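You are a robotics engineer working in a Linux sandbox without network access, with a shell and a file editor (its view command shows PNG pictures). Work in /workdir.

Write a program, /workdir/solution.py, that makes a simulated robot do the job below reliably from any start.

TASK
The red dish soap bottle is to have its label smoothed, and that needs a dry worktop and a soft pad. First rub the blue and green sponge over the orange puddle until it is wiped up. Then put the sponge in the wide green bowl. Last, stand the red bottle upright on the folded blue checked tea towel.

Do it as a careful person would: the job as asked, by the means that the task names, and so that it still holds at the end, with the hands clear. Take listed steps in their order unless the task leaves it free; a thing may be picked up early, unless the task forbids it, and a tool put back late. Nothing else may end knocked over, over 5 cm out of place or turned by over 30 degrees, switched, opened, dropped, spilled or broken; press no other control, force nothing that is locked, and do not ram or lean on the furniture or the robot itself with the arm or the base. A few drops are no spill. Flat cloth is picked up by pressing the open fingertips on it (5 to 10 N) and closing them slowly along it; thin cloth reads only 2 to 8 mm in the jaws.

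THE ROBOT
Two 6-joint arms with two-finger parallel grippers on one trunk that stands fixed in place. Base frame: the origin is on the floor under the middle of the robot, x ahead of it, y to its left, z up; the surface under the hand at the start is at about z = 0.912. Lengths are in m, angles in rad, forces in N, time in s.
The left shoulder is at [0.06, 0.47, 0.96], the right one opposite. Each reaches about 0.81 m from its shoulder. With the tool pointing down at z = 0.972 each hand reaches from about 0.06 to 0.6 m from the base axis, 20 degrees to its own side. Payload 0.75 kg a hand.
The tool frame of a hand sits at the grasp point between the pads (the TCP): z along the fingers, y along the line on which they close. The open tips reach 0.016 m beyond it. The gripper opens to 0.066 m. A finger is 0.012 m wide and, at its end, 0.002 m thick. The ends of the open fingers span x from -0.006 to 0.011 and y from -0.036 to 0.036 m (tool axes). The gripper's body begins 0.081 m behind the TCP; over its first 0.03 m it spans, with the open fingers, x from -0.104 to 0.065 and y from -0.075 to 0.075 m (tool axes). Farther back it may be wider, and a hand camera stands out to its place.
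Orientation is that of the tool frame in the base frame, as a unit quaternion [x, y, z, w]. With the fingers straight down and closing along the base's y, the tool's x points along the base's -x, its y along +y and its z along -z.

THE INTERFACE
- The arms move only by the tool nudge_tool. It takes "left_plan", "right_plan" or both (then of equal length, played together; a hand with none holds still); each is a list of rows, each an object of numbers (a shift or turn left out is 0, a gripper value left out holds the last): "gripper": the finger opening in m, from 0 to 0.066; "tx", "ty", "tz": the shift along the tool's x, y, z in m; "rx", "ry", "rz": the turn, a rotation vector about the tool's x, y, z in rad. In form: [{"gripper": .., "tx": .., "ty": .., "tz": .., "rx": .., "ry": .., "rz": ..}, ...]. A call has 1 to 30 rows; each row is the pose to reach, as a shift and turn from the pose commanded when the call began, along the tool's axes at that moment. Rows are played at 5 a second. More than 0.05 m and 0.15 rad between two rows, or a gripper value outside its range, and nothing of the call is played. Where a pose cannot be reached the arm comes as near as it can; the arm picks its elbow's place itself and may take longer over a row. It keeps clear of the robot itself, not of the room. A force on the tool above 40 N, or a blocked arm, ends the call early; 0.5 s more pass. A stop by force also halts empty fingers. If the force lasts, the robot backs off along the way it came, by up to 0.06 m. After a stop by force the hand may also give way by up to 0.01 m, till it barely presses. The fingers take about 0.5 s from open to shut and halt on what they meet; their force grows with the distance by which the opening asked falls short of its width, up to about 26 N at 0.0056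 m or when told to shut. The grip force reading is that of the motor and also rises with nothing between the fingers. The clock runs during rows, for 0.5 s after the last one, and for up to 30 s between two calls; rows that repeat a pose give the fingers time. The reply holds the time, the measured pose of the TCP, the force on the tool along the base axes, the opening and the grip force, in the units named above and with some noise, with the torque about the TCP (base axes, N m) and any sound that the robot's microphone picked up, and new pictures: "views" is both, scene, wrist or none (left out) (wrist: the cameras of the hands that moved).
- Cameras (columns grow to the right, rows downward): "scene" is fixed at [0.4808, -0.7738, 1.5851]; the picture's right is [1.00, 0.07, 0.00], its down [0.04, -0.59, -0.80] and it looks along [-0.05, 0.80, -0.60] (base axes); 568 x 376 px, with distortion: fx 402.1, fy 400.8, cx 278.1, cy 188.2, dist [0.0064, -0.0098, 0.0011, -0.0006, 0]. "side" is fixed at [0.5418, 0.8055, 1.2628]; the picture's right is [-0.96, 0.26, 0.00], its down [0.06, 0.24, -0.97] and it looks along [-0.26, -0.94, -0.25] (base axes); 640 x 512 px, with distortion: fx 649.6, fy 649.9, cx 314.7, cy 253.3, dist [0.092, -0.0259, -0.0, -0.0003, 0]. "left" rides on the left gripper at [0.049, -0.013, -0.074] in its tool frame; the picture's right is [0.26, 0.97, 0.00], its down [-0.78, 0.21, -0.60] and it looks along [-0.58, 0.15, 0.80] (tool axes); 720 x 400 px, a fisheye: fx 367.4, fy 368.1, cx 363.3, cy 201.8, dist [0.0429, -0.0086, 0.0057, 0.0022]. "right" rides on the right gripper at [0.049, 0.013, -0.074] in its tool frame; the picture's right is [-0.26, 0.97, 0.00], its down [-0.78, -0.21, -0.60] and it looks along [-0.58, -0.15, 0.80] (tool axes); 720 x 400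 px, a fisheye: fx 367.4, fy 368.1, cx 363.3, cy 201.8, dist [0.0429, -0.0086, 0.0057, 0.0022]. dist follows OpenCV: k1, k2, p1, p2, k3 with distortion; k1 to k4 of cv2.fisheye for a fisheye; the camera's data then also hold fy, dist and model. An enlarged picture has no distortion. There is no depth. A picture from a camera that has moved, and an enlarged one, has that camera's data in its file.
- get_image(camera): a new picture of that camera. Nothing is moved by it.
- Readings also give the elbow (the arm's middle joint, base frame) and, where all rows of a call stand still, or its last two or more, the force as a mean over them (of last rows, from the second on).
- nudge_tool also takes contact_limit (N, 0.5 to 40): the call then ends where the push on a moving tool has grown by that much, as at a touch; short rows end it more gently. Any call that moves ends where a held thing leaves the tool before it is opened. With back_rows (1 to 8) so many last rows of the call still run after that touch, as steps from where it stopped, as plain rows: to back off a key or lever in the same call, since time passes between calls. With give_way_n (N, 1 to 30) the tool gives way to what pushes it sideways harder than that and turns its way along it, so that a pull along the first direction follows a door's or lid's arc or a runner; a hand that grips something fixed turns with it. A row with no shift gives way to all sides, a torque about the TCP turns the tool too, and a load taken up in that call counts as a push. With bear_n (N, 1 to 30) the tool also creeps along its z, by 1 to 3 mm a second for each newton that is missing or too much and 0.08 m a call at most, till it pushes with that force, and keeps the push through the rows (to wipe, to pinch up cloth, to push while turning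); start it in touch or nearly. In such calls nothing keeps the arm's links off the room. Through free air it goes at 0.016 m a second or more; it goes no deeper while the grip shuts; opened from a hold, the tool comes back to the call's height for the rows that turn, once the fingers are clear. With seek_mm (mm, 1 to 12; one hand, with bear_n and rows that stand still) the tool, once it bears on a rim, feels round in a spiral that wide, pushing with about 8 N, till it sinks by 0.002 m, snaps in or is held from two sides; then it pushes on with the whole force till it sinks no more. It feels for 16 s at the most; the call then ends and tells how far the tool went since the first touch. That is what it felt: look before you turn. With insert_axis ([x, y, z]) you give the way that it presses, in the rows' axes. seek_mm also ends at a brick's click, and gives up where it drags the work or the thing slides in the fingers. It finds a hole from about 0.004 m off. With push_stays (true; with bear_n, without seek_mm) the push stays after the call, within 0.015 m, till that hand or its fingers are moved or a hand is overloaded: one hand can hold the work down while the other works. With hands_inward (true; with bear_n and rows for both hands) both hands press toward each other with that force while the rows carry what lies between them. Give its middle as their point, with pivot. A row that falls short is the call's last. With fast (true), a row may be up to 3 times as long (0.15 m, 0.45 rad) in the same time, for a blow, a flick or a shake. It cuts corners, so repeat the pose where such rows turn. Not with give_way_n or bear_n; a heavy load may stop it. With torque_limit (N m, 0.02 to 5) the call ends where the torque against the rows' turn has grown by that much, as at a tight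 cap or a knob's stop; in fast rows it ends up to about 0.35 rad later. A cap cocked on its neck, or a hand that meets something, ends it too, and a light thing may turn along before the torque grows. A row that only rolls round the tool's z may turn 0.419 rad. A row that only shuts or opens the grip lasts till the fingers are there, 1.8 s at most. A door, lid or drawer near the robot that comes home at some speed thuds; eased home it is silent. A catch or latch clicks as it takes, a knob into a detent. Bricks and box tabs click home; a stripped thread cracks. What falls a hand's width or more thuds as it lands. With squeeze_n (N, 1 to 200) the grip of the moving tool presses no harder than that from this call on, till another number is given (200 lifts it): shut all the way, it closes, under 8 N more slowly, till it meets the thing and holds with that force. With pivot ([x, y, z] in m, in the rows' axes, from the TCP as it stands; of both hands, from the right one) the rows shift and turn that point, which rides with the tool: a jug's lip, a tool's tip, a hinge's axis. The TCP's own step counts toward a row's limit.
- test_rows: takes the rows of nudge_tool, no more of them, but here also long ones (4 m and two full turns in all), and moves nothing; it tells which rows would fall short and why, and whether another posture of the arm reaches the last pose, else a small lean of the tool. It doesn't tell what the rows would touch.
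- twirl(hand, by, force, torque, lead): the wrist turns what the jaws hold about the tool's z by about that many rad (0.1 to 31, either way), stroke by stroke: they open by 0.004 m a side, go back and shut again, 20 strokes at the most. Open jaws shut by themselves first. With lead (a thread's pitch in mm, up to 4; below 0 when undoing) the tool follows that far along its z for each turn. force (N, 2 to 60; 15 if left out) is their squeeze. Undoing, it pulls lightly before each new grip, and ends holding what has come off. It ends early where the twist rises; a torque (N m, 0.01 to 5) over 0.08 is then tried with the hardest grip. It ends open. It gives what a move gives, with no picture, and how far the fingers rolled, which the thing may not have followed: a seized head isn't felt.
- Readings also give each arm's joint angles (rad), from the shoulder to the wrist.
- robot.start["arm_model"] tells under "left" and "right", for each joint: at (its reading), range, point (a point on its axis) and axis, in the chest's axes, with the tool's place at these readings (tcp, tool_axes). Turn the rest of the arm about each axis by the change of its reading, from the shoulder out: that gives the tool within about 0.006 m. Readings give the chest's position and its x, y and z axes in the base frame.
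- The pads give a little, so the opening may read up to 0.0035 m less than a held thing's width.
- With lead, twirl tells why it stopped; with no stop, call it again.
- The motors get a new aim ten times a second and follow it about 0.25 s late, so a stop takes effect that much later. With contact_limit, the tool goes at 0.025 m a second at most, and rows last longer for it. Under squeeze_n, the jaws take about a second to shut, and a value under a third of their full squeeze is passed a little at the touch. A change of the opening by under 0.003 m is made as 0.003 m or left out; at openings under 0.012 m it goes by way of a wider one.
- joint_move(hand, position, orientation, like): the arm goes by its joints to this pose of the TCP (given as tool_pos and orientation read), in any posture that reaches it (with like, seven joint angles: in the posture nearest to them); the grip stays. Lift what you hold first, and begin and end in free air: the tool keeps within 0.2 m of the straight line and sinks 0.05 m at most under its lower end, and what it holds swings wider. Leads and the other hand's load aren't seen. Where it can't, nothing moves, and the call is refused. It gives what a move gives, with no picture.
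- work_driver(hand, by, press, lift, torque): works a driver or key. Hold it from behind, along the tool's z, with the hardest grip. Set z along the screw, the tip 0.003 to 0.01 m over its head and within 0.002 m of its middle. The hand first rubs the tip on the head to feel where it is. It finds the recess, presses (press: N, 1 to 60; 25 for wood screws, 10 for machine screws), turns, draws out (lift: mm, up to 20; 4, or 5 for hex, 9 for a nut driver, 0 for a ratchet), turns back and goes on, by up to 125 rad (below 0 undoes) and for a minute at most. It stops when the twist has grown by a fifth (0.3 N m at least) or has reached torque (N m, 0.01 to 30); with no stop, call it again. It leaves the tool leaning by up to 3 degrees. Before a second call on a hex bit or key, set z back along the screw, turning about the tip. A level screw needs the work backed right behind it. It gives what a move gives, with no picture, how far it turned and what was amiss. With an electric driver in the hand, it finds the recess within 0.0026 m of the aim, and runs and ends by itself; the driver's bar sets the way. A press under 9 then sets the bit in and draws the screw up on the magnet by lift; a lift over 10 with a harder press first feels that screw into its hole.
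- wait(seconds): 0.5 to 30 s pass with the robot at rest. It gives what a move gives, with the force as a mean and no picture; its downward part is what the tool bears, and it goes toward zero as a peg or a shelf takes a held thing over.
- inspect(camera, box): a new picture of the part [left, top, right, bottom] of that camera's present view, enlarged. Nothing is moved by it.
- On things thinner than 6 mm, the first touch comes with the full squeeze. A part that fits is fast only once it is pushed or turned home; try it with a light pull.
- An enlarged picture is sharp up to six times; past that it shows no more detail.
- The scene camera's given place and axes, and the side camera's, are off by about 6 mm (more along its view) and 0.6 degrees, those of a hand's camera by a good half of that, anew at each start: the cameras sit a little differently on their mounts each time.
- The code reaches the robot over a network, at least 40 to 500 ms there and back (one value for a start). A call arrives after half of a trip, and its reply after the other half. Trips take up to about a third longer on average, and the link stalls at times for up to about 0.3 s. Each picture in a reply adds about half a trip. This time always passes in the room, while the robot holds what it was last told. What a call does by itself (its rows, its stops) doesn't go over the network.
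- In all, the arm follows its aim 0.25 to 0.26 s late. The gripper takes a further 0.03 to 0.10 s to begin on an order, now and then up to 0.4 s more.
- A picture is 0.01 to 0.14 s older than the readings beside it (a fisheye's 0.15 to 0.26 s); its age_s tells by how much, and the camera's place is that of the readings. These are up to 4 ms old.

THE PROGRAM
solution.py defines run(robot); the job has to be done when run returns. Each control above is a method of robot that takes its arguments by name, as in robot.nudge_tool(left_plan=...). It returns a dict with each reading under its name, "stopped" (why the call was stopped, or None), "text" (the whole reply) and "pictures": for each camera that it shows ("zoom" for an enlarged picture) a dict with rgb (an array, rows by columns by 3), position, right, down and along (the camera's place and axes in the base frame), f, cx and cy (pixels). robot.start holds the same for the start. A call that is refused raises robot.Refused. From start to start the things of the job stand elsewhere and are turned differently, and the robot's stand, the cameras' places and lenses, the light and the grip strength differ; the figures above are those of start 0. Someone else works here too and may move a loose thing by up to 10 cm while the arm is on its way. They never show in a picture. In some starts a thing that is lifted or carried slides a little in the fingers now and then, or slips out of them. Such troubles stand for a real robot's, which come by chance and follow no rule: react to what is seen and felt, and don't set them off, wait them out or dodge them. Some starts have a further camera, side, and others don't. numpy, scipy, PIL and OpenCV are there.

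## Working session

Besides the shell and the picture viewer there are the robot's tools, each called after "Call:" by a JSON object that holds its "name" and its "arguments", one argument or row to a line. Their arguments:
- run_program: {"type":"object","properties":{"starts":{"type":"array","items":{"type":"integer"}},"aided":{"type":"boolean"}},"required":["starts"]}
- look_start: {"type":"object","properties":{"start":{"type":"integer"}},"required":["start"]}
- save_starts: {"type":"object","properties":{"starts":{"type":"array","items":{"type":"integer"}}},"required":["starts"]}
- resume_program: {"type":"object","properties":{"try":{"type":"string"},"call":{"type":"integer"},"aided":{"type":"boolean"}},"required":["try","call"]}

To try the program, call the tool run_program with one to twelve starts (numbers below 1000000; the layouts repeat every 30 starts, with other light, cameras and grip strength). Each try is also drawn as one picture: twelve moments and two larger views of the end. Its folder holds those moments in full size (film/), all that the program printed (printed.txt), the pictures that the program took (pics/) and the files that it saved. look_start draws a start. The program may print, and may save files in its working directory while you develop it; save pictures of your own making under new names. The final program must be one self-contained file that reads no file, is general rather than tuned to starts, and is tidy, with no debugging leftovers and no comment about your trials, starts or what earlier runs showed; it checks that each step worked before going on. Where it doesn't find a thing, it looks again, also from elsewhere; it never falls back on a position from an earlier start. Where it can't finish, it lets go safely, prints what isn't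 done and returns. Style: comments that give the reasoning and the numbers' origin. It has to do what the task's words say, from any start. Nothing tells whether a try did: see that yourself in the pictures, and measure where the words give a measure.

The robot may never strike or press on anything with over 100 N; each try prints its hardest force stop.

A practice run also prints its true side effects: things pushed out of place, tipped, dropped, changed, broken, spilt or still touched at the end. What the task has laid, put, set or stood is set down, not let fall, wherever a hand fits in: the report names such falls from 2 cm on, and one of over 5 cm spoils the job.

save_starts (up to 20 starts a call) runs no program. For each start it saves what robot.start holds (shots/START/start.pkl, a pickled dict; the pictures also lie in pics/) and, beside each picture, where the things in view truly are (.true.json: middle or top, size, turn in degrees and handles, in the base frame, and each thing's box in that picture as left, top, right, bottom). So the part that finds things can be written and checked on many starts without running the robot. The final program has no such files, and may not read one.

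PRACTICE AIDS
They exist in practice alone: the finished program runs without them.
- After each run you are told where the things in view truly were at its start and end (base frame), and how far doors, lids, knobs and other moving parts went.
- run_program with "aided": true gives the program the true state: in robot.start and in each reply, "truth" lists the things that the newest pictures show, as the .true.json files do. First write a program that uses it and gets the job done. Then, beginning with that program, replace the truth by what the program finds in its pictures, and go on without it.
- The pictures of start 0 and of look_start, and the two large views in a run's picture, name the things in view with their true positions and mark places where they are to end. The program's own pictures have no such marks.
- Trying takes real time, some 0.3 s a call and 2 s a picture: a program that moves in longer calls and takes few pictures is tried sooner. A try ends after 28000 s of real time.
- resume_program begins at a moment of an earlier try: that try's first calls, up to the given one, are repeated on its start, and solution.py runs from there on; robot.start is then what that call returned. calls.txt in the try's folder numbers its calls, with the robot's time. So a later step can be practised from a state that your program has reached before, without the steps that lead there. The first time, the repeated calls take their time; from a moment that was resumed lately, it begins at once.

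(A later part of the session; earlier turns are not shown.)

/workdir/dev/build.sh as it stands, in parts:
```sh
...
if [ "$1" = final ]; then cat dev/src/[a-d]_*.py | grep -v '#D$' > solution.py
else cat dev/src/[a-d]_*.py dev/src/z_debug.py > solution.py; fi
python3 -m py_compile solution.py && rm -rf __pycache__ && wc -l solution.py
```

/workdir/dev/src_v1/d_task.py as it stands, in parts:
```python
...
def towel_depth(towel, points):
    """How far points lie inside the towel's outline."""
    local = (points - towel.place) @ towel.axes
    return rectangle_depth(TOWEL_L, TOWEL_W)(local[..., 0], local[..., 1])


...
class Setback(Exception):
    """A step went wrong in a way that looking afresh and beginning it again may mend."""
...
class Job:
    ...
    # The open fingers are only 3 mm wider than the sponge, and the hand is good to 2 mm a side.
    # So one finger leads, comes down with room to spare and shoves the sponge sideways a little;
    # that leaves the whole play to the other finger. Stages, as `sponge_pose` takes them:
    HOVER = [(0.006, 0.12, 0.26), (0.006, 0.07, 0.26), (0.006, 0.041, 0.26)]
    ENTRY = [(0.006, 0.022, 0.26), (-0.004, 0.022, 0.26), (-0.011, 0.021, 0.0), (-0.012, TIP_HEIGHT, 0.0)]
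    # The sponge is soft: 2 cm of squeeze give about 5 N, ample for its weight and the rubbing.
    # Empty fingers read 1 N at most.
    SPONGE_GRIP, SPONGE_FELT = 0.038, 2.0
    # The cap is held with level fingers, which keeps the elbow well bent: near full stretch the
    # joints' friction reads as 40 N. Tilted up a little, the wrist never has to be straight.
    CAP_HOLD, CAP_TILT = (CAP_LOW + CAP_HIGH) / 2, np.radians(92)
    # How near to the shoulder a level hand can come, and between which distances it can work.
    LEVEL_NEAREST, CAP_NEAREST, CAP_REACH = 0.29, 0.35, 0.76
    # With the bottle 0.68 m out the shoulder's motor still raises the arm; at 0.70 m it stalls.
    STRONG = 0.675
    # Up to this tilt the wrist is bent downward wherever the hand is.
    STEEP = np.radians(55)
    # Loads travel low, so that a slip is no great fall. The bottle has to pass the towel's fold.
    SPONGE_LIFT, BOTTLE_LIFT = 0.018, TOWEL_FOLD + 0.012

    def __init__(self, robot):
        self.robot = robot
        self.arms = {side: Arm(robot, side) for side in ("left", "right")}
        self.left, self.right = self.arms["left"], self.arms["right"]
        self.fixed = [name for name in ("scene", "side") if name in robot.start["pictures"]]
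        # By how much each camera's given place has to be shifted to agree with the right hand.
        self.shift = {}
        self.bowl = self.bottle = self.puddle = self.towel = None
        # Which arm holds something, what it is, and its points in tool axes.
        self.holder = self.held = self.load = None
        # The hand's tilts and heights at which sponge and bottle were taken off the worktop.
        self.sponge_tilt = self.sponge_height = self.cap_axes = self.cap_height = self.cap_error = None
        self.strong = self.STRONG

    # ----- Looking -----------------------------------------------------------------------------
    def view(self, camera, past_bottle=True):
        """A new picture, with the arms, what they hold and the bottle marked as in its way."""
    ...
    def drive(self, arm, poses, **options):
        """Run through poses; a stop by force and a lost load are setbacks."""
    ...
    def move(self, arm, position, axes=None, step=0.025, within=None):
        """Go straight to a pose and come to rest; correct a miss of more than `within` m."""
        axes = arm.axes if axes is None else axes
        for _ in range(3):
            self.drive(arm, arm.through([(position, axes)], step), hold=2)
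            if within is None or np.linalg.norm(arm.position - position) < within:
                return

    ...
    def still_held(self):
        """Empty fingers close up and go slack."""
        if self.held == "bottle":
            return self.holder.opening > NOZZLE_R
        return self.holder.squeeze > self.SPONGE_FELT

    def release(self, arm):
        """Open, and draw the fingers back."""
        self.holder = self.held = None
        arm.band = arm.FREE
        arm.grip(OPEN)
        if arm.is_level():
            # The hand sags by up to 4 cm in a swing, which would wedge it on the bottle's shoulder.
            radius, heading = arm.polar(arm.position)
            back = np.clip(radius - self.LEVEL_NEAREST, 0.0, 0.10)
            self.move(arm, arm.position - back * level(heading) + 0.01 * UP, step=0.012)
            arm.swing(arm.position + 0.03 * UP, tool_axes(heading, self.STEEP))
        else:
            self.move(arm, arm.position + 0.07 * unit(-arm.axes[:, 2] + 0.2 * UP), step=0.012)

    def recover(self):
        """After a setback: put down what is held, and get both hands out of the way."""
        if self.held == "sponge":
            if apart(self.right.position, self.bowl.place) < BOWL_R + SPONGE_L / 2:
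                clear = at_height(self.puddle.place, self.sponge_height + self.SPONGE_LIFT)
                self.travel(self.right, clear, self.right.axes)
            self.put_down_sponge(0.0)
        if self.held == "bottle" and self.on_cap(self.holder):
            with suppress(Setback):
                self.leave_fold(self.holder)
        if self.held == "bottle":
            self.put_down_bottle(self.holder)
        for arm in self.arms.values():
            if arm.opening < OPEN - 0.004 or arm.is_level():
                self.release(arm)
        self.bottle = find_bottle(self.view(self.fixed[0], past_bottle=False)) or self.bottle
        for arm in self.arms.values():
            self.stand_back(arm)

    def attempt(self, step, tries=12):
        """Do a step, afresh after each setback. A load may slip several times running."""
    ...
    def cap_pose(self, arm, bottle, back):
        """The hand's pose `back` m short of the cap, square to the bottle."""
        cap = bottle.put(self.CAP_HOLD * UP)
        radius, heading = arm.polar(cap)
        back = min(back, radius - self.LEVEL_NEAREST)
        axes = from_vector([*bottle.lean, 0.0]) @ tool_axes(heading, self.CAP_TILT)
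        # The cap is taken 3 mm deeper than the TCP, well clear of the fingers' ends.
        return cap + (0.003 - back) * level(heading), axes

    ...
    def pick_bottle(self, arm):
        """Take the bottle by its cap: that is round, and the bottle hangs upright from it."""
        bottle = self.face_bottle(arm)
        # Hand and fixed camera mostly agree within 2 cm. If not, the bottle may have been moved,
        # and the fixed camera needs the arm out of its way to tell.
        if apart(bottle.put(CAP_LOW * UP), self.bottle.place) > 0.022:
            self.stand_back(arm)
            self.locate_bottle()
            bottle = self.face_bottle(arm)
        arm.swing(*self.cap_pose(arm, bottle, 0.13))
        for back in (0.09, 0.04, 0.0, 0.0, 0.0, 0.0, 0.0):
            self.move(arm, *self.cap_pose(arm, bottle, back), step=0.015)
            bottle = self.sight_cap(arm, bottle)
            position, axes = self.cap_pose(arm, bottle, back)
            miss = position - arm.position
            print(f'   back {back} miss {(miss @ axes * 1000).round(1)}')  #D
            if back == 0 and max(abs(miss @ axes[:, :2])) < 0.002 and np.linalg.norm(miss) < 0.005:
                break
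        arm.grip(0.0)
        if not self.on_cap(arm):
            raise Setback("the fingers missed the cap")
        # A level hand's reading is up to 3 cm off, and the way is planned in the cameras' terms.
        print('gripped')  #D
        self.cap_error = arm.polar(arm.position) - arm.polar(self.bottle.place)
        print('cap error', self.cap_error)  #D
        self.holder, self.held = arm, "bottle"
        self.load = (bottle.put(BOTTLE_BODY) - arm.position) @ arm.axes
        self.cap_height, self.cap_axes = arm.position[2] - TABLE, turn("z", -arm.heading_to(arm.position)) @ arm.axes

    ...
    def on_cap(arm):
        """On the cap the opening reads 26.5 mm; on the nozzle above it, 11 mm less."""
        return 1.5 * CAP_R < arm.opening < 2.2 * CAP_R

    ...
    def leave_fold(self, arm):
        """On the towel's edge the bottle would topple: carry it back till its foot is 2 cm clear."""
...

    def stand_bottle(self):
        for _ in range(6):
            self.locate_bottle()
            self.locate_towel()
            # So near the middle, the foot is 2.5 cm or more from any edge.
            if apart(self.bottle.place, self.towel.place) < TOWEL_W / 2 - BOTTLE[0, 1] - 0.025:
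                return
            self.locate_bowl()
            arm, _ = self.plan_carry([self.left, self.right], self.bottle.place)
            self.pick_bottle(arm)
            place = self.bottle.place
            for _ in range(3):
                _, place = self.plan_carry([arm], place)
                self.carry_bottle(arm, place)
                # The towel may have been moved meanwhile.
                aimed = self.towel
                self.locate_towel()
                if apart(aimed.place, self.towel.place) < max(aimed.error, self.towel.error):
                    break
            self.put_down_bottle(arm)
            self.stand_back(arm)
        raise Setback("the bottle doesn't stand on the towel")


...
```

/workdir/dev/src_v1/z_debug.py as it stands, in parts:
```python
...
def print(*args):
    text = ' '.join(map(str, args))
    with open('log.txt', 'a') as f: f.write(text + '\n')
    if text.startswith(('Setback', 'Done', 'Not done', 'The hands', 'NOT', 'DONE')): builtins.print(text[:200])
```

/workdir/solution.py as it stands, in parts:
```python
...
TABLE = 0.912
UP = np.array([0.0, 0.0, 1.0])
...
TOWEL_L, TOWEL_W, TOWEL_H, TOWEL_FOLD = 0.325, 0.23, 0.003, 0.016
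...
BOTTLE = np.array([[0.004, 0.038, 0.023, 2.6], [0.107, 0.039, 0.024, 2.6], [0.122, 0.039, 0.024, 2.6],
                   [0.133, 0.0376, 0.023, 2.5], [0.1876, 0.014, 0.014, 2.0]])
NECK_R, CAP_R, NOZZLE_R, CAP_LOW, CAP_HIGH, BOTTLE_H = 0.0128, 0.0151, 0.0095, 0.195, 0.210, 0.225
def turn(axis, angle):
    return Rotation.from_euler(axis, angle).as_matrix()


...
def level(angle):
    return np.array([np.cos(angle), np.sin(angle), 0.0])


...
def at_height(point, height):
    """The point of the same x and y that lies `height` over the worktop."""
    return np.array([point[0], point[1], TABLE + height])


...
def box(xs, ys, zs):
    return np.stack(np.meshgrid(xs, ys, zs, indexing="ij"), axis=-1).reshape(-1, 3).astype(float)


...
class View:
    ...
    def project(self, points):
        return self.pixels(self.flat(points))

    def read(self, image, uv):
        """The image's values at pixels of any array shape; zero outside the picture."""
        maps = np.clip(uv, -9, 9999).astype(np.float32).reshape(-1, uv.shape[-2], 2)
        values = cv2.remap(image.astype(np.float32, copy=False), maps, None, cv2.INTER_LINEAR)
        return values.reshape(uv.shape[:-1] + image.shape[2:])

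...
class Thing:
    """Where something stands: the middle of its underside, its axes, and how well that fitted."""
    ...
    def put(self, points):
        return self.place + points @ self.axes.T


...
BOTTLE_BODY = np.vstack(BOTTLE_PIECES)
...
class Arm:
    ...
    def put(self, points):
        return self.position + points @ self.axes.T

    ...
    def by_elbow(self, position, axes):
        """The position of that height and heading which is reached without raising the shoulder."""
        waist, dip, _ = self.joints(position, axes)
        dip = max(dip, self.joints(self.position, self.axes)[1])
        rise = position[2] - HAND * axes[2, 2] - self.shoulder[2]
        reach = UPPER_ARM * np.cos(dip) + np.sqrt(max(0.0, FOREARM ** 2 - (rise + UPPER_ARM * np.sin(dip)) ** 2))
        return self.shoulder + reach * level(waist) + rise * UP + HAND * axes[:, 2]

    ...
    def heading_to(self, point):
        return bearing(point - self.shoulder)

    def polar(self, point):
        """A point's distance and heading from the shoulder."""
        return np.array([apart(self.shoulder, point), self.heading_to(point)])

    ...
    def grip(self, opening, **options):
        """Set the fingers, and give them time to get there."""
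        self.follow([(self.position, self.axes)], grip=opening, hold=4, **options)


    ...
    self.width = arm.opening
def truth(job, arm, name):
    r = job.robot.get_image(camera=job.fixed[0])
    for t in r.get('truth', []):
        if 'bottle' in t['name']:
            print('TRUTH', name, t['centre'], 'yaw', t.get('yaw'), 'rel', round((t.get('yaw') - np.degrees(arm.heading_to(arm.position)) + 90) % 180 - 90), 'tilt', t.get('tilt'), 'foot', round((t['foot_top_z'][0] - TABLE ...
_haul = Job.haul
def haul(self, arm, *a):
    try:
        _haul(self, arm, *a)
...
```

View /workdir/dev/b.png

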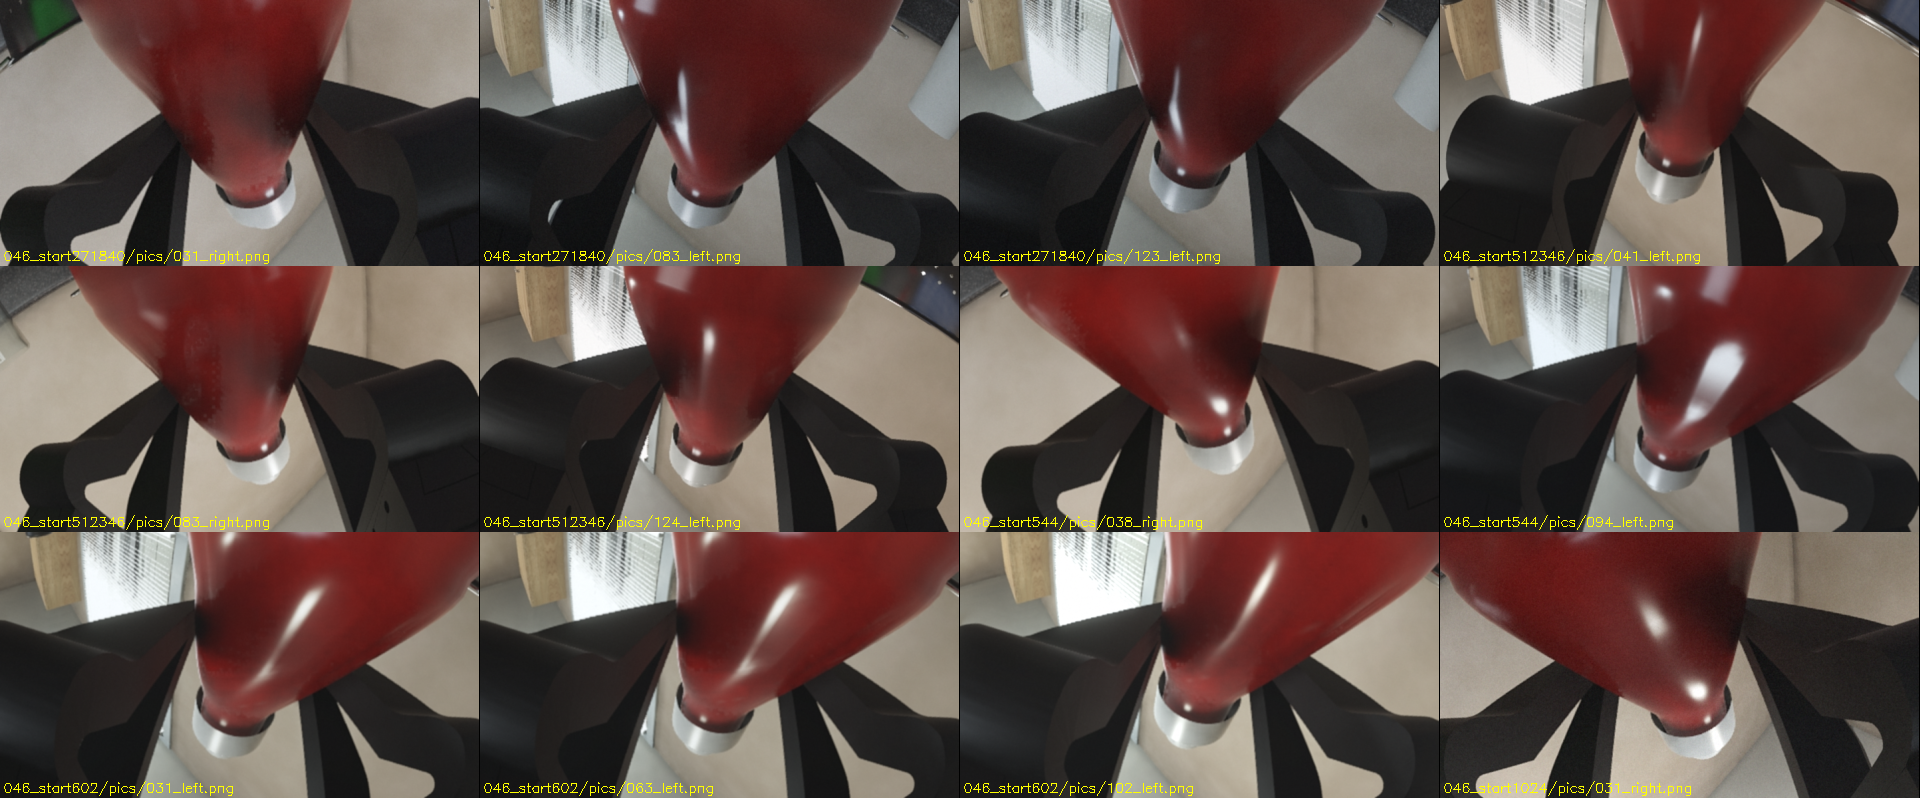

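```bash
cd /workdir && python3 - <<'EOF'
import re
p='dev/src/d_task.py'; s=open(p).read()
def rep(a,b,n=1):
    global s
    assert s.count(a)==n,(a,s.count(a))
    s=s.replace(a,b)
rep('''    # The cap is held with level fingers, which keeps the elbow well bent: near full stretch the
    # joints' friction reads as 40 N. Tilted up a little, the wrist never has to be straight.
    CAP_HOLD, CAP_TILT = (CAP_LOW + CAP_HIGH) / 2, np.radians(92)
''','''    # The bottle is held with level fingers, which keeps the elbow well bent: near full stretch the
    # joints' friction reads as 40 N. Tilted up a little, the wrist never has to be straight.
    CAP_AIM, CAP_TILT = (CAP_LOW + CAP_HIGH) / 2, np.radians(92)
    # Its shoulder is 48 mm wide at this height, which leaves the open fingers 9 mm a side, and
    # there are 6 cm of bottle above their lower edge. A slip takes 45 mm of that: the fall, and
    # the rise of the relieved arm. So it lands still held, unless it had slid by 15 mm before.
    BOTTLE_HOLD, BOTTLE_SLIDE = 0.176, 0.015
''')
rep('''        # The hand's tilts and heights at which sponge and bottle were taken off the worktop.
        self.sponge_tilt = self.sponge_height = self.cap_axes = self.cap_height = self.cap_error = None
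        self.strong = self.STRONG
''','''        # The hand's tilts and heights at which sponge and bottle were taken off the worktop.
        self.sponge_tilt = self.sponge_height = self.bottle_axes = self.bottle_height = None
        # For the held bottle: the hand's error, the ends of its way, and how far it has slid.
        self.hand_error = self.way = self.rim = self.slid = None
        self.strong = self.STRONG
''')
rep('''            # The hand sags by up to 4 cm in a swing, which would wedge it on the bottle's shoulder.
            radius, heading = arm.polar(arm.position)
''','''            # Up beside the cap there is more room. The hand sags by up to 4 cm in a swing, which
            # would wedge it on the bottle's shoulder, so it backs off first.
            self.move(arm, arm.position + (self.CAP_AIM - self.BOTTLE_HOLD) * UP, step=0.008)
            radius, heading = arm.polar(arm.position)
''')
rep('''        if self.held == "bottle" and self.on_cap(self.holder):
            with suppress(Setback):
                self.leave_fold(self.holder)
''','''        if self.held == "bottle":
            with suppress(Setback):
                self.leave_edge(self.holder)
''')
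rep("cap = bottle.put(self.CAP_HOLD * UP)","cap = bottle.put(self.CAP_AIM * UP)")
rep("# The cap is taken 3 mm deeper than the TCP, well clear of the fingers' ends.","# The bottle's axis comes 3 mm deeper than the TCP, well clear of the fingers' ends.")
rep('''"""Take the bottle by its cap: that is round, and the bottle hangs upright from it."""''',
    '''"""Aim at the cap, and take the bottle below it: there it fits the jaws however it is turned."""''')
a=s.index("        arm.grip(0.0)\n        if not self.on_cap(arm):"); b=s.index("    def stand_bottle(self):")
s=s[:a]+'''        self.move(arm, position + bottle.axes @ UP * (self.BOTTLE_HOLD - self.CAP_AIM), axes, step=0.008)
        arm.grip(0.0)
        self.rim, self.slid = self.sight_rim(arm), 0.0
        print('gripped', self.rim); truth(self, arm, 'gripped')  #D
        if arm.opening < 1.5 * CAP_R or abs(self.rim - (CAP_LOW - self.BOTTLE_HOLD)) > 0.012:
            raise Setback("the fingers missed the bottle's shoulder")
        # A level hand's reading is up to 3 cm off, and the way is planned in the cameras' terms.
        self.hand_error = arm.polar(arm.position) - arm.polar(self.bottle.place)
        print('cap error', self.hand_error)  #D
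        self.holder, self.held, self.way = arm, "bottle", [self.bottle.place] * 2
        self.load = (bottle.put(BOTTLE_BODY) - arm.position) @ arm.axes
        self.bottle_height = arm.position[2] - TABLE
        self.bottle_axes = turn("z", -arm.heading_to(arm.position)) @ arm.axes

    def sight_rim(self, arm):
        """How far over the TCP the held bottle's red ends at the near rim of its cap."""
        view = self.view(arm.side, past_bottle=False)
        heights = np.arange(-0.035, 0.04, 0.0005)
        points = arm.put(box(-heights, np.linspace(-0.006, 0.006, 7), [-CAP_R - 0.003]))
        red = view.read(view.red, view.project(points).reshape(len(heights), -1, 2)).mean(axis=1) > 0.4
        return heights[red].max(initial=heights[0])

    def held_at(self, arm):
        """The held bottle's distance and heading from the shoulder, as the fixed cameras would see it."""
        return arm.polar(arm.position) - self.hand_error

    def clearance(self, arm):
        """How high the held bottle's foot is over the ground that it was taken from."""
        return arm.position[2] - TABLE - self.bottle_height - self.slid

    def haul(self, arm, radius, heading, lift):
        """Take the bottle along an arc round the shoulder, on which no joint has to turn back."""
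        start, end = np.r_[self.held_at(arm), self.clearance(arm)], np.array([radius, heading, lift])
        # Rows of 14 mm along the worktop, or 7 mm up or down.
        count = 1 + int(np.linalg.norm((end - start) * [1, radius, 2]) / 0.014)
        poses = []
        for radius, heading, lift in np.linspace(start, end, count + 1)[1:] + np.r_[self.hand_error, 0.0]:
            position = at_height(arm.shoulder + radius * level(heading), self.bottle_height + self.slid + lift)
            axes = turn("z", heading) @ self.bottle_axes
            poses.append((arm.by_elbow(position, axes) if start[0] > self.strong else position, axes))
        self.drive(arm, poses, hold=2)

    def carry_bottle(self, arm, goal, slide=BOTTLE_SLIDE):
        """Lift the bottle and carry it in short legs, while it slides by no more than `slide` m.

        If it slips, it lands with its top still between the fingers, and no call stops for that.
        Dragged on like this, it topples after 4 cm (10 degrees), so a leg is 2.5 cm at most.
        """
        start, end = self.held_at(arm), arm.polar(goal)
        self.way = [at_height(arm.shoulder + start[0] * level(start[1]), 0), goal]
        arm.band = arm.LADEN
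        self.drive(arm, [(arm.position, arm.axes)], hold=1)
        if end[0] < start[0] - 0.01 and self.clearance(arm) < 0.01:
            # Rising at this slant is the shoulder's work alone, and so shows whether it is up to it.
            start[0] -= 0.35 * self.BOTTLE_LIFT
        length = np.linalg.norm((end - start) * [1, max(start[0], end[0])])
        for point in np.linspace(start, end, 2 + int(length / 0.025)):
            for _ in range(3):
                self.haul(arm, *point, self.BOTTLE_LIFT)
                sag = self.BOTTLE_LIFT - self.clearance(arm)
                self.slid = self.rim - self.sight_rim(arm)
                truth(self, arm, 'haul')  #D
                if self.slid > slide:
                    raise Setback("the bottle has slid in the fingers")
                if abs(self.BOTTLE_LIFT - self.clearance(arm)) < 0.005:
                    break
            if sag > 0.01:
                self.strong = min(self.strong, self.held_at(arm)[0] - 0.015)
                raise Setback("the arm can't bear the bottle so far out")

    def leave_edge(self, arm):
        """On the towel's edge the bottle would topple: go on or back till its foot is 2 cm clear."""
        way = np.linspace(*map(arm.polar, self.way), 60)
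        places = np.array([at_height(arm.shoulder + radius * level(heading), 0) for radius, heading in way])
        clear = abs(towel_depth(self.towel, places)) > BOTTLE[0, 1] + 0.02
        clear[[0, -1]] = True
        distances = np.linalg.norm((way - self.held_at(arm)) * [1, way[0, 0]], axis=1)
        nearest = np.where(clear, distances, np.inf).argmin()
        print('leave edge', distances[nearest], places[nearest])  #D
        if distances[nearest] > 0.015:
            self.carry_bottle(arm, places[nearest], slide=np.inf)

    def put_down_bottle(self, arm):
        """Lower the bottle till the hand bears on it with 5 N, and let go."""
        if self.clearance(arm) > 0.016:
            self.haul(arm, *self.held_at(arm), 0.013)
        for _ in range(3):
            self.drive(arm, [(arm.position, arm.axes)], hold=9, bear_n=5, insert_axis=(-UP @ arm.axes).tolist())
            if self.clearance(arm) < TOWEL_H + 0.005:
                break
        truth(self, arm, 'down')  #D
        self.bottle = Thing(at_height(arm.position, 0))
        self.release(arm)

'''+s[b:]
open(p,'w').write(s)
p='dev/src/z_debug.py'; s=open(p).read()
s+='''def truth(job, arm, name):
    r = job.robot.get_image(camera=job.fixed[0])
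    for t in r.get('truth', []):
        if 'bottle' in t['name']:
            if name == 'gripped': truth.base = arm.position[2] - t['centre'][2]
            clear = round(job.clearance(arm) * 1000) if name != 'gripped' else 0
            print('TRUTH', name, t['centre'], 'rel', round((t.get('yaw') - np.degrees(arm.heading_to(arm.position)) + 90) % 180 - 90), 'tilt', t.get('tilt'), 'foot', round((t['foot_top_z'][0] - TABLE) * 1000), 'clear', clear, 'true', round((arm.position[2] - t['centre'][2] - truth.base) * 1000), 'slid', round(job.slid * 1000), 'w', round(arm.opening * 1000, 1), 'g', arm.squeeze, 'rim', round(job.rim * 1000, 1))
'''
open(p,'w').write(s)
EOF
cat > dev/only_bottle.py <<'EOF'
def run(robot):
    job = Job(robot)
    job.attempt(job.survey)
    try:
        job.attempt(job.stand_bottle, 8)
        print('Done')
    except Setback as e:
        print('Not done', e)
EOF
cat > dev/hauls.sh <<'EOF'
#!/bin/bash
# tilt/foot/clear/true/slid/w per leg
for d in /workdir/runs/$1_start${2:-*}; do echo "== ${d##*/}"; grep -E '^(TRUTH|Setback|leave|Not)' $d/log.txt | sed -E 's/TRUTH //' | awk '/^haul/{ printf "%s/%s/%s/%s/%s/%s ", $8,$10,$12,$14,$16,$18; h=1; next} {if(h)print ""; h=0; print}' | cut -c1-${W:-330}; done
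EOF
chmod +x dev/hauls.sh; grep -n "cap_height\|cap_error\|cap_axes\|on_cap\|CAP_HOLD" dev/src/*.py; dev/build.sh && cat dev/only_bottle.py >> solution.py
```

```text
1586 solution.py
```

Call:
{"name": "run_program", "arguments": {
  "starts": [271840,512346,544,602,636,648,640,1031],
  "aided": true
}}

```text
start 271840: the program ran to its end; ended at 207 s after 149 calls; force stops 0; side effects: block sponge was laid on the spill, not wiped over it; picture: runs/047_start271840/film.png
truly, at the start (base frame, m): block sponge middle [0.377, -0.235, 0.928]; pasta bowl middle [0.65, -0.2, 0.934], turned -90.0 degrees; dish soap squeeze bottle middle [0.601, 0.043, 1.024], turned -174.0 degrees; tea towel middle [0.518, 0.25, 0.915], its own corners [[0.393, 0.092, 0.913], [0.398, 0.093, 0.915], [0.397, 0.1, 0.916], [0.397, 0.105, 0.918]], 26% lying open; dishwasher program dial middle [0.335, -0.395, 0.795], turned to 0.0 degrees (shut 0.0, open 240.0)
truly, at the end (base frame, m): block sponge middle [0.377, -0.235, 0.928]; pasta bowl middle [0.65, -0.2, 0.934], turned -90.0 degrees; dish soap squeeze bottle middle [0.523, 0.251, 1.028], turned -143.0 degrees; tea towel middle [0.518, 0.25, 0.915], its own corners [[0.393, 0.092, 0.913], [0.398, 0.093, 0.915], [0.397, 0.1, 0.916], [0.397, 0.105, 0.918]], 26% lying open; dishwasher program dial middle [0.335, -0.395, 0.795], turned to 0.0 degrees (shut 0.0, open 240.0); tumbler middle [0.49, -0.54, 0.958], turned -90.0 degrees
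truly, parts that move: dishwasher program dial turns from 0 (shut) to 240 (open) degrees: 0 at the start, 0 to 0 on the way, 0 at the end; top left unit drawer slides from 0 (shut) to 600 (open) mm: 0 at the start, 0 to 0 on the way, 0 at the end
Setback: the bottle has slid in the fingers.
Done

start 512346: the program ran to its end; ended at 423 s after 322 calls; force stops 0; side effects: block sponge was laid on the spill, not wiped over it; picture: runs/047_start512346/film.png
truly, at the start (base frame, m): block sponge middle [0.488, -0.197, 0.928]; pasta bowl middle [0.65, -0.2, 0.934], turned -90.0 degrees; dish soap squeeze bottle middle [0.638, 0.029, 1.024], turned 169.0 degrees; tea towel middle [0.518, 0.25, 0.915], its own corners [[0.393, 0.092, 0.913], [0.398, 0.093, 0.915], [0.397, 0.1, 0.916], [0.397, 0.105, 0.918]], 26% lying open; dishwasher program dial middle [0.335, -0.395, 0.795], turned to 0.0 degrees (shut 0.0, open 240.0)
truly, at the end (base frame, m): block sponge middle [0.488, -0.197, 0.928]; pasta bowl middle [0.65, -0.2, 0.934], turned -90.0 degrees; dish soap squeeze bottle middle [0.534, 0.256, 1.028], turned -175.0 degrees; tea towel middle [0.518, 0.25, 0.915], its own corners [[0.393, 0.092, 0.913], [0.398, 0.093, 0.915], [0.397, 0.1, 0.916], [0.397, 0.105, 0.918]], 26% lying open; dishwasher program dial middle [0.335, -0.395, 0.795], turned to 0.0 degrees (shut 0.0, open 240.0); tumbler middle [0.49, -0.54, 0.958], turned -90.0 degrees
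truly, parts that move: dishwasher program dial turns from 0 (shut) to 240 (open) degrees: 0 at the start, 0 to 0 on the way, 0 at the end; top left unit drawer slides from 0 (shut) to 600 (open) mm: 0 at the start, 0 to 0 on the way, 0 at the end
Setback: the bottle has slid in the fingers.
Setback: the bottle has slid in the fingers.
Setback: the bottle has slid in the fingers.
Done

start 544: the program ran to its end; ended at 199 s after 185 calls; force stops 0; side effects: block sponge was laid on the spill, not wiped over it; picture: runs/047_start544/film.png
truly, at the start (base frame, m): block sponge middle [0.339, -0.168, 0.928]; pasta bowl middle [0.6, -0.2, 0.934], turned -90.0 degrees; dish soap squeeze bottle middle [0.563, -0.024, 1.024], turned 101.0 degrees; tea towel middle [0.468, 0.25, 0.915], its own corners [[0.343, 0.092, 0.913], [0.348, 0.093, 0.915], [0.347, 0.1, 0.916], [0.347, 0.105, 0.918]], 26% lying open; dishwasher program dial middle [0.285, -0.395, 0.795], turned to 0.0 degrees (shut 0.0, open 240.0); tumbler middle [0.44, -0.54, 0.958], turned -90.0 degrees
truly, at the end (base frame, m): block sponge middle [0.339, -0.168, 0.928]; pasta bowl middle [0.6, -0.2, 0.934], turned -90.0 degrees; dish soap squeeze bottle middle [0.466, 0.252, 1.027], turned 129.0 degrees; tea towel middle [0.469, 0.25, 0.915], its own corners [[0.344, 0.091, 0.913], [0.349, 0.093, 0.915], [0.348, 0.099, 0.916], [0.349, 0.104, 0.918]], 26% lying open; dishwasher program dial middle [0.285, -0.395, 0.795], turned to 0.0 degrees (shut 0.0, open 240.0); tumbler middle [0.44, -0.54, 0.958], turned -90.0 degrees
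truly, parts that move: dishwasher program dial turns from 0 (shut) to 240 (open) degrees: 0 at the start, 0 to 0 on the way, 0 at the end; top left unit drawer slides from 0 (shut) to 600 (open) mm: 0 at the start, 0 to 0 on the way, 0 at the end
Setback: the fingers missed the bottle's shoulder.
Setback: the bottle has slid in the fingers.
Done

start 602: the program ran to its end; ended at 207 s after 162 calls; force stops 0; side effects: block sponge was laid on the spill, not wiped over it; picture: runs/047_start602/film.png
truly, at the start (base frame, m): block sponge middle [0.303, -0.248, 0.928]; pasta bowl middle [0.55, -0.15, 0.934], turned -90.0 degrees; dish soap squeeze bottle middle [0.526, 0.047, 1.024], turned -71.0 degrees; tea towel middle [0.418, 0.3, 0.915], its own corners [[0.293, 0.142, 0.913], [0.298, 0.143, 0.915], [0.297, 0.15, 0.916], [0.297, 0.155, 0.918]], 26% lying open; dishwasher program dial middle [0.235, -0.345, 0.795], turned to 0.0 degrees (shut 0.0, open 240.0); tumbler middle [0.39, -0.49, 0.958], turned -90.0 degrees
truly, at the end (base frame, m): block sponge middle [0.303, -0.248, 0.928]; pasta bowl middle [0.55, -0.15, 0.934], turned -90.0 degrees; dish soap squeeze bottle middle [0.42, 0.299, 1.027], turned -35.0 degrees; tea towel middle [0.418, 0.3, 0.915], its own corners [[0.293, 0.142, 0.913], [0.298, 0.143, 0.915], [0.297, 0.15, 0.916], [0.298, 0.155, 0.918]], 26% lying open; tumbler middle [0.39, -0.49, 0.958], turned -90.0 degrees; dishwasher program dial middle [0.235, -0.345, 0.795], turned to 0.0 degrees (shut 0.0, open 240.0)
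truly, parts that move: dishwasher program dial turns from 0 (shut) to 240 (open) degrees: 0 at the start, 0 to 0 on the way, 0 at the end; top left unit drawer slides from 0 (shut) to 600 (open) mm: 0 at the start, 0 to 0 on the way, 0 at the end
Setback: the fingers missed the bottle's shoulder.
Setback: the bottle has slid in the fingers.
Done

start 636: the program ran to its end; ended at 342 s after 319 calls; force stops 0; side effects: block sponge was laid on the spill, not wiped over it; picture: runs/047_start636/film.png
truly, at the start (base frame, m): block sponge middle [0.488, -0.197, 0.928]; pasta bowl middle [0.65, -0.2, 0.934], turned -90.0 degrees; dish soap squeeze bottle middle [0.638, 0.029, 1.024], turned 169.0 degrees; tea towel middle [0.518, 0.25, 0.915], its own corners [[0.393, 0.092, 0.913], [0.398, 0.093, 0.915], [0.397, 0.1, 0.916], [0.397, 0.105, 0.918]], 26% lying open; dishwasher program dial middle [0.335, -0.395, 0.795], turned to 0.0 degrees (shut 0.0, open 240.0); tumbler middle [0.49, -0.54, 0.958], turned -90.0 degrees
truly, at the end (base frame, m): block sponge middle [0.488, -0.197, 0.928]; pasta bowl middle [0.65, -0.2, 0.934], turned -90.0 degrees; dish soap squeeze bottle middle [0.532, 0.262, 1.029], turned 170.0 degrees; tea towel middle [0.518, 0.25, 0.915], its own corners [[0.393, 0.092, 0.913], [0.398, 0.093, 0.915], [0.397, 0.1, 0.916], [0.398, 0.105, 0.918]], 26% lying open; dishwasher program dial middle [0.335, -0.395, 0.795], turned to 0.0 degrees (shut 0.0, open 240.0); tumbler middle [0.49, -0.54, 0.958], turned -90.0 degrees
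truly, parts that move: dishwasher program dial turns from 0 (shut) to 240 (open) degrees: 0 at the start, 0 to 0 on the way, 0 at the end; top left unit drawer slides from 0 (shut) to 600 (open) mm: 0 at the start, 0 to 0 on the way, 0 at the end
Setback: the bottle has slid in the fingers.
Setback: the bottle has slid in the fingers.
Setback: the bottle has slid in the fingers.
Setback: the bottle has slid in the fingers.
Done

start 648: the program ran to its end; ended at 156 s after 139 calls; force stops 0; side effects: block sponge was laid on the spill, not wiped over it; picture: runs/047_start648/film.png
truly, at the start (base frame, m): block sponge middle [0.423, -0.119, 0.928]; pasta bowl middle [0.65, -0.15, 0.934], turned -90.0 degrees; dish soap squeeze bottle middle [0.589, 0.045, 1.024], turned 41.0 degrees; tea towel middle [0.518, 0.3, 0.915], its own corners [[0.393, 0.142, 0.913], [0.398, 0.143, 0.915], [0.397, 0.15, 0.916], [0.397, 0.155, 0.918]], 26% lying open; dishwasher program dial middle [0.335, -0.345, 0.795], turned to 0.0 degrees (shut 0.0, open 240.0)
truly, at the end (base frame, m): block sponge middle [0.423, -0.119, 0.928]; pasta bowl middle [0.65, -0.15, 0.934], turned -90.0 degrees; dish soap squeeze bottle middle [0.524, 0.302, 1.027], turned 62.0 degrees; tea towel middle [0.518, 0.3, 0.915], its own corners [[0.393, 0.142, 0.913], [0.398, 0.143, 0.915], [0.397, 0.15, 0.916], [0.397, 0.155, 0.918]], 26% lying open; dishwasher power button middle [0.344, -0.285, 0.789], slid to -0.0 (shut 0.0, open 0.002); dishwasher program dial middle [0.335, -0.345, 0.795], turned to 0.0 degrees (shut 0.0, open 240.0); tumbler middle [0.49, -0.49, 0.958], turned -90.0 degrees
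truly, parts that move: dishwasher program dial turns from 0 (shut) to 240 (open) degrees: 0 at the start, 0 to 0 on the way, 0 at the end; top left unit drawer slides from 0 (shut) to 600 (open) mm: 0 at the start, 0 to 0 on the way, 0 at the end; dishwasher power button slides from 0 (shut) to 2 (open) mm: -0 at the start, -0 to -0 on the way, -0 at the end
Setback: the bottle has slid in the fingers.
Done

start 640: the program ran to its end; ended at 284 s after 221 calls; force stops 0; side effects: block sponge was laid on the spill, not wiped over it; picture: runs/047_start640/film.png
truly, at the start (base frame, m): block sponge middle [0.377, -0.235, 0.928]; pasta bowl middle [0.65, -0.2, 0.934], turned -90.0 degrees; dish soap squeeze bottle middle [0.601, 0.043, 1.024], turned -174.0 degrees; tea towel middle [0.518, 0.25, 0.915], its own corners [[0.393, 0.092, 0.913], [0.398, 0.093, 0.915], [0.397, 0.1, 0.916], [0.397, 0.105, 0.918]], 26% lying open; dishwasher program dial middle [0.335, -0.395, 0.795], turned to 0.0 degrees (shut 0.0, open 240.0)
truly, at the end (base frame, m): block sponge middle [0.377, -0.235, 0.928]; pasta bowl middle [0.65, -0.2, 0.934], turned -90.0 degrees; dish soap squeeze bottle middle [0.523, 0.252, 1.028], turned -149.0 degrees; tea towel middle [0.518, 0.25, 0.915], its own corners [[0.393, 0.092, 0.913], [0.398, 0.093, 0.915], [0.397, 0.1, 0.916], [0.397, 0.105, 0.918]], 26% lying open; dishwasher program dial middle [0.335, -0.395, 0.795], turned to 0.0 degrees (shut 0.0, open 240.0); tumbler middle [0.49, -0.54, 0.958], turned -90.0 degrees
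truly, parts that move: dishwasher program dial turns from 0 (shut) to 240 (open) degrees: 0 at the start, 0 to 0 on the way, 0 at the end; top left unit drawer slides from 0 (shut) to 600 (open) mm: 0 at the start, 0 to 0 on the way, 0 at the end
Setback: the bottle has slid in the fingers.
Setback: the bottle has slid in the fingers.
Done

start 1031: the program ran to its end; ended at 113 s after 118 calls; force stops 0; side effects: block sponge was laid on the spill, not wiped over it; picture: runs/047_start1031/film.png
truly, at the start (base frame, m): block sponge middle [0.355, -0.325, 0.928]; pasta bowl middle [0.65, -0.25, 0.934], turned -90.0 degrees; dish soap squeeze bottle middle [0.604, -0.078, 1.024], turned 165.0 degrees; tea towel middle [0.518, 0.2, 0.915], its own corners [[0.393, 0.042, 0.913], [0.398, 0.043, 0.915], [0.397, 0.05, 0.916], [0.397, 0.055, 0.918]], 26% lying open; dishwasher program dial middle [0.335, -0.445, 0.795], turned to 0.0 degrees (shut 0.0, open 240.0)
truly, at the end (base frame, m): block sponge middle [0.355, -0.325, 0.928]; pasta bowl middle [0.65, -0.25, 0.934], turned -90.0 degrees; dish soap squeeze bottle middle [0.526, 0.202, 1.027], turned -167.0 degrees; tea towel middle [0.518, 0.2, 0.915], its own corners [[0.392, 0.042, 0.913], [0.397, 0.044, 0.915], [0.397, 0.05, 0.916], [0.397, 0.055, 0.918]], 26% lying open; dishwasher program dial middle [0.335, -0.445, 0.795], turned to 0.0 degrees (shut 0.0, open 240.0); tumbler middle [0.49, -0.59, 0.958], turned -90.0 degrees
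truly, parts that move: dishwasher program dial turns from 0 (shut) to 240 (open) degrees: 0 at the start, 0 to 0 on the way, 0 at the end; top left unit drawer slides from 0 (shut) to 600 (open) mm: 0 at the start, 0 to 0 on the way, 0 at the end
Done
```

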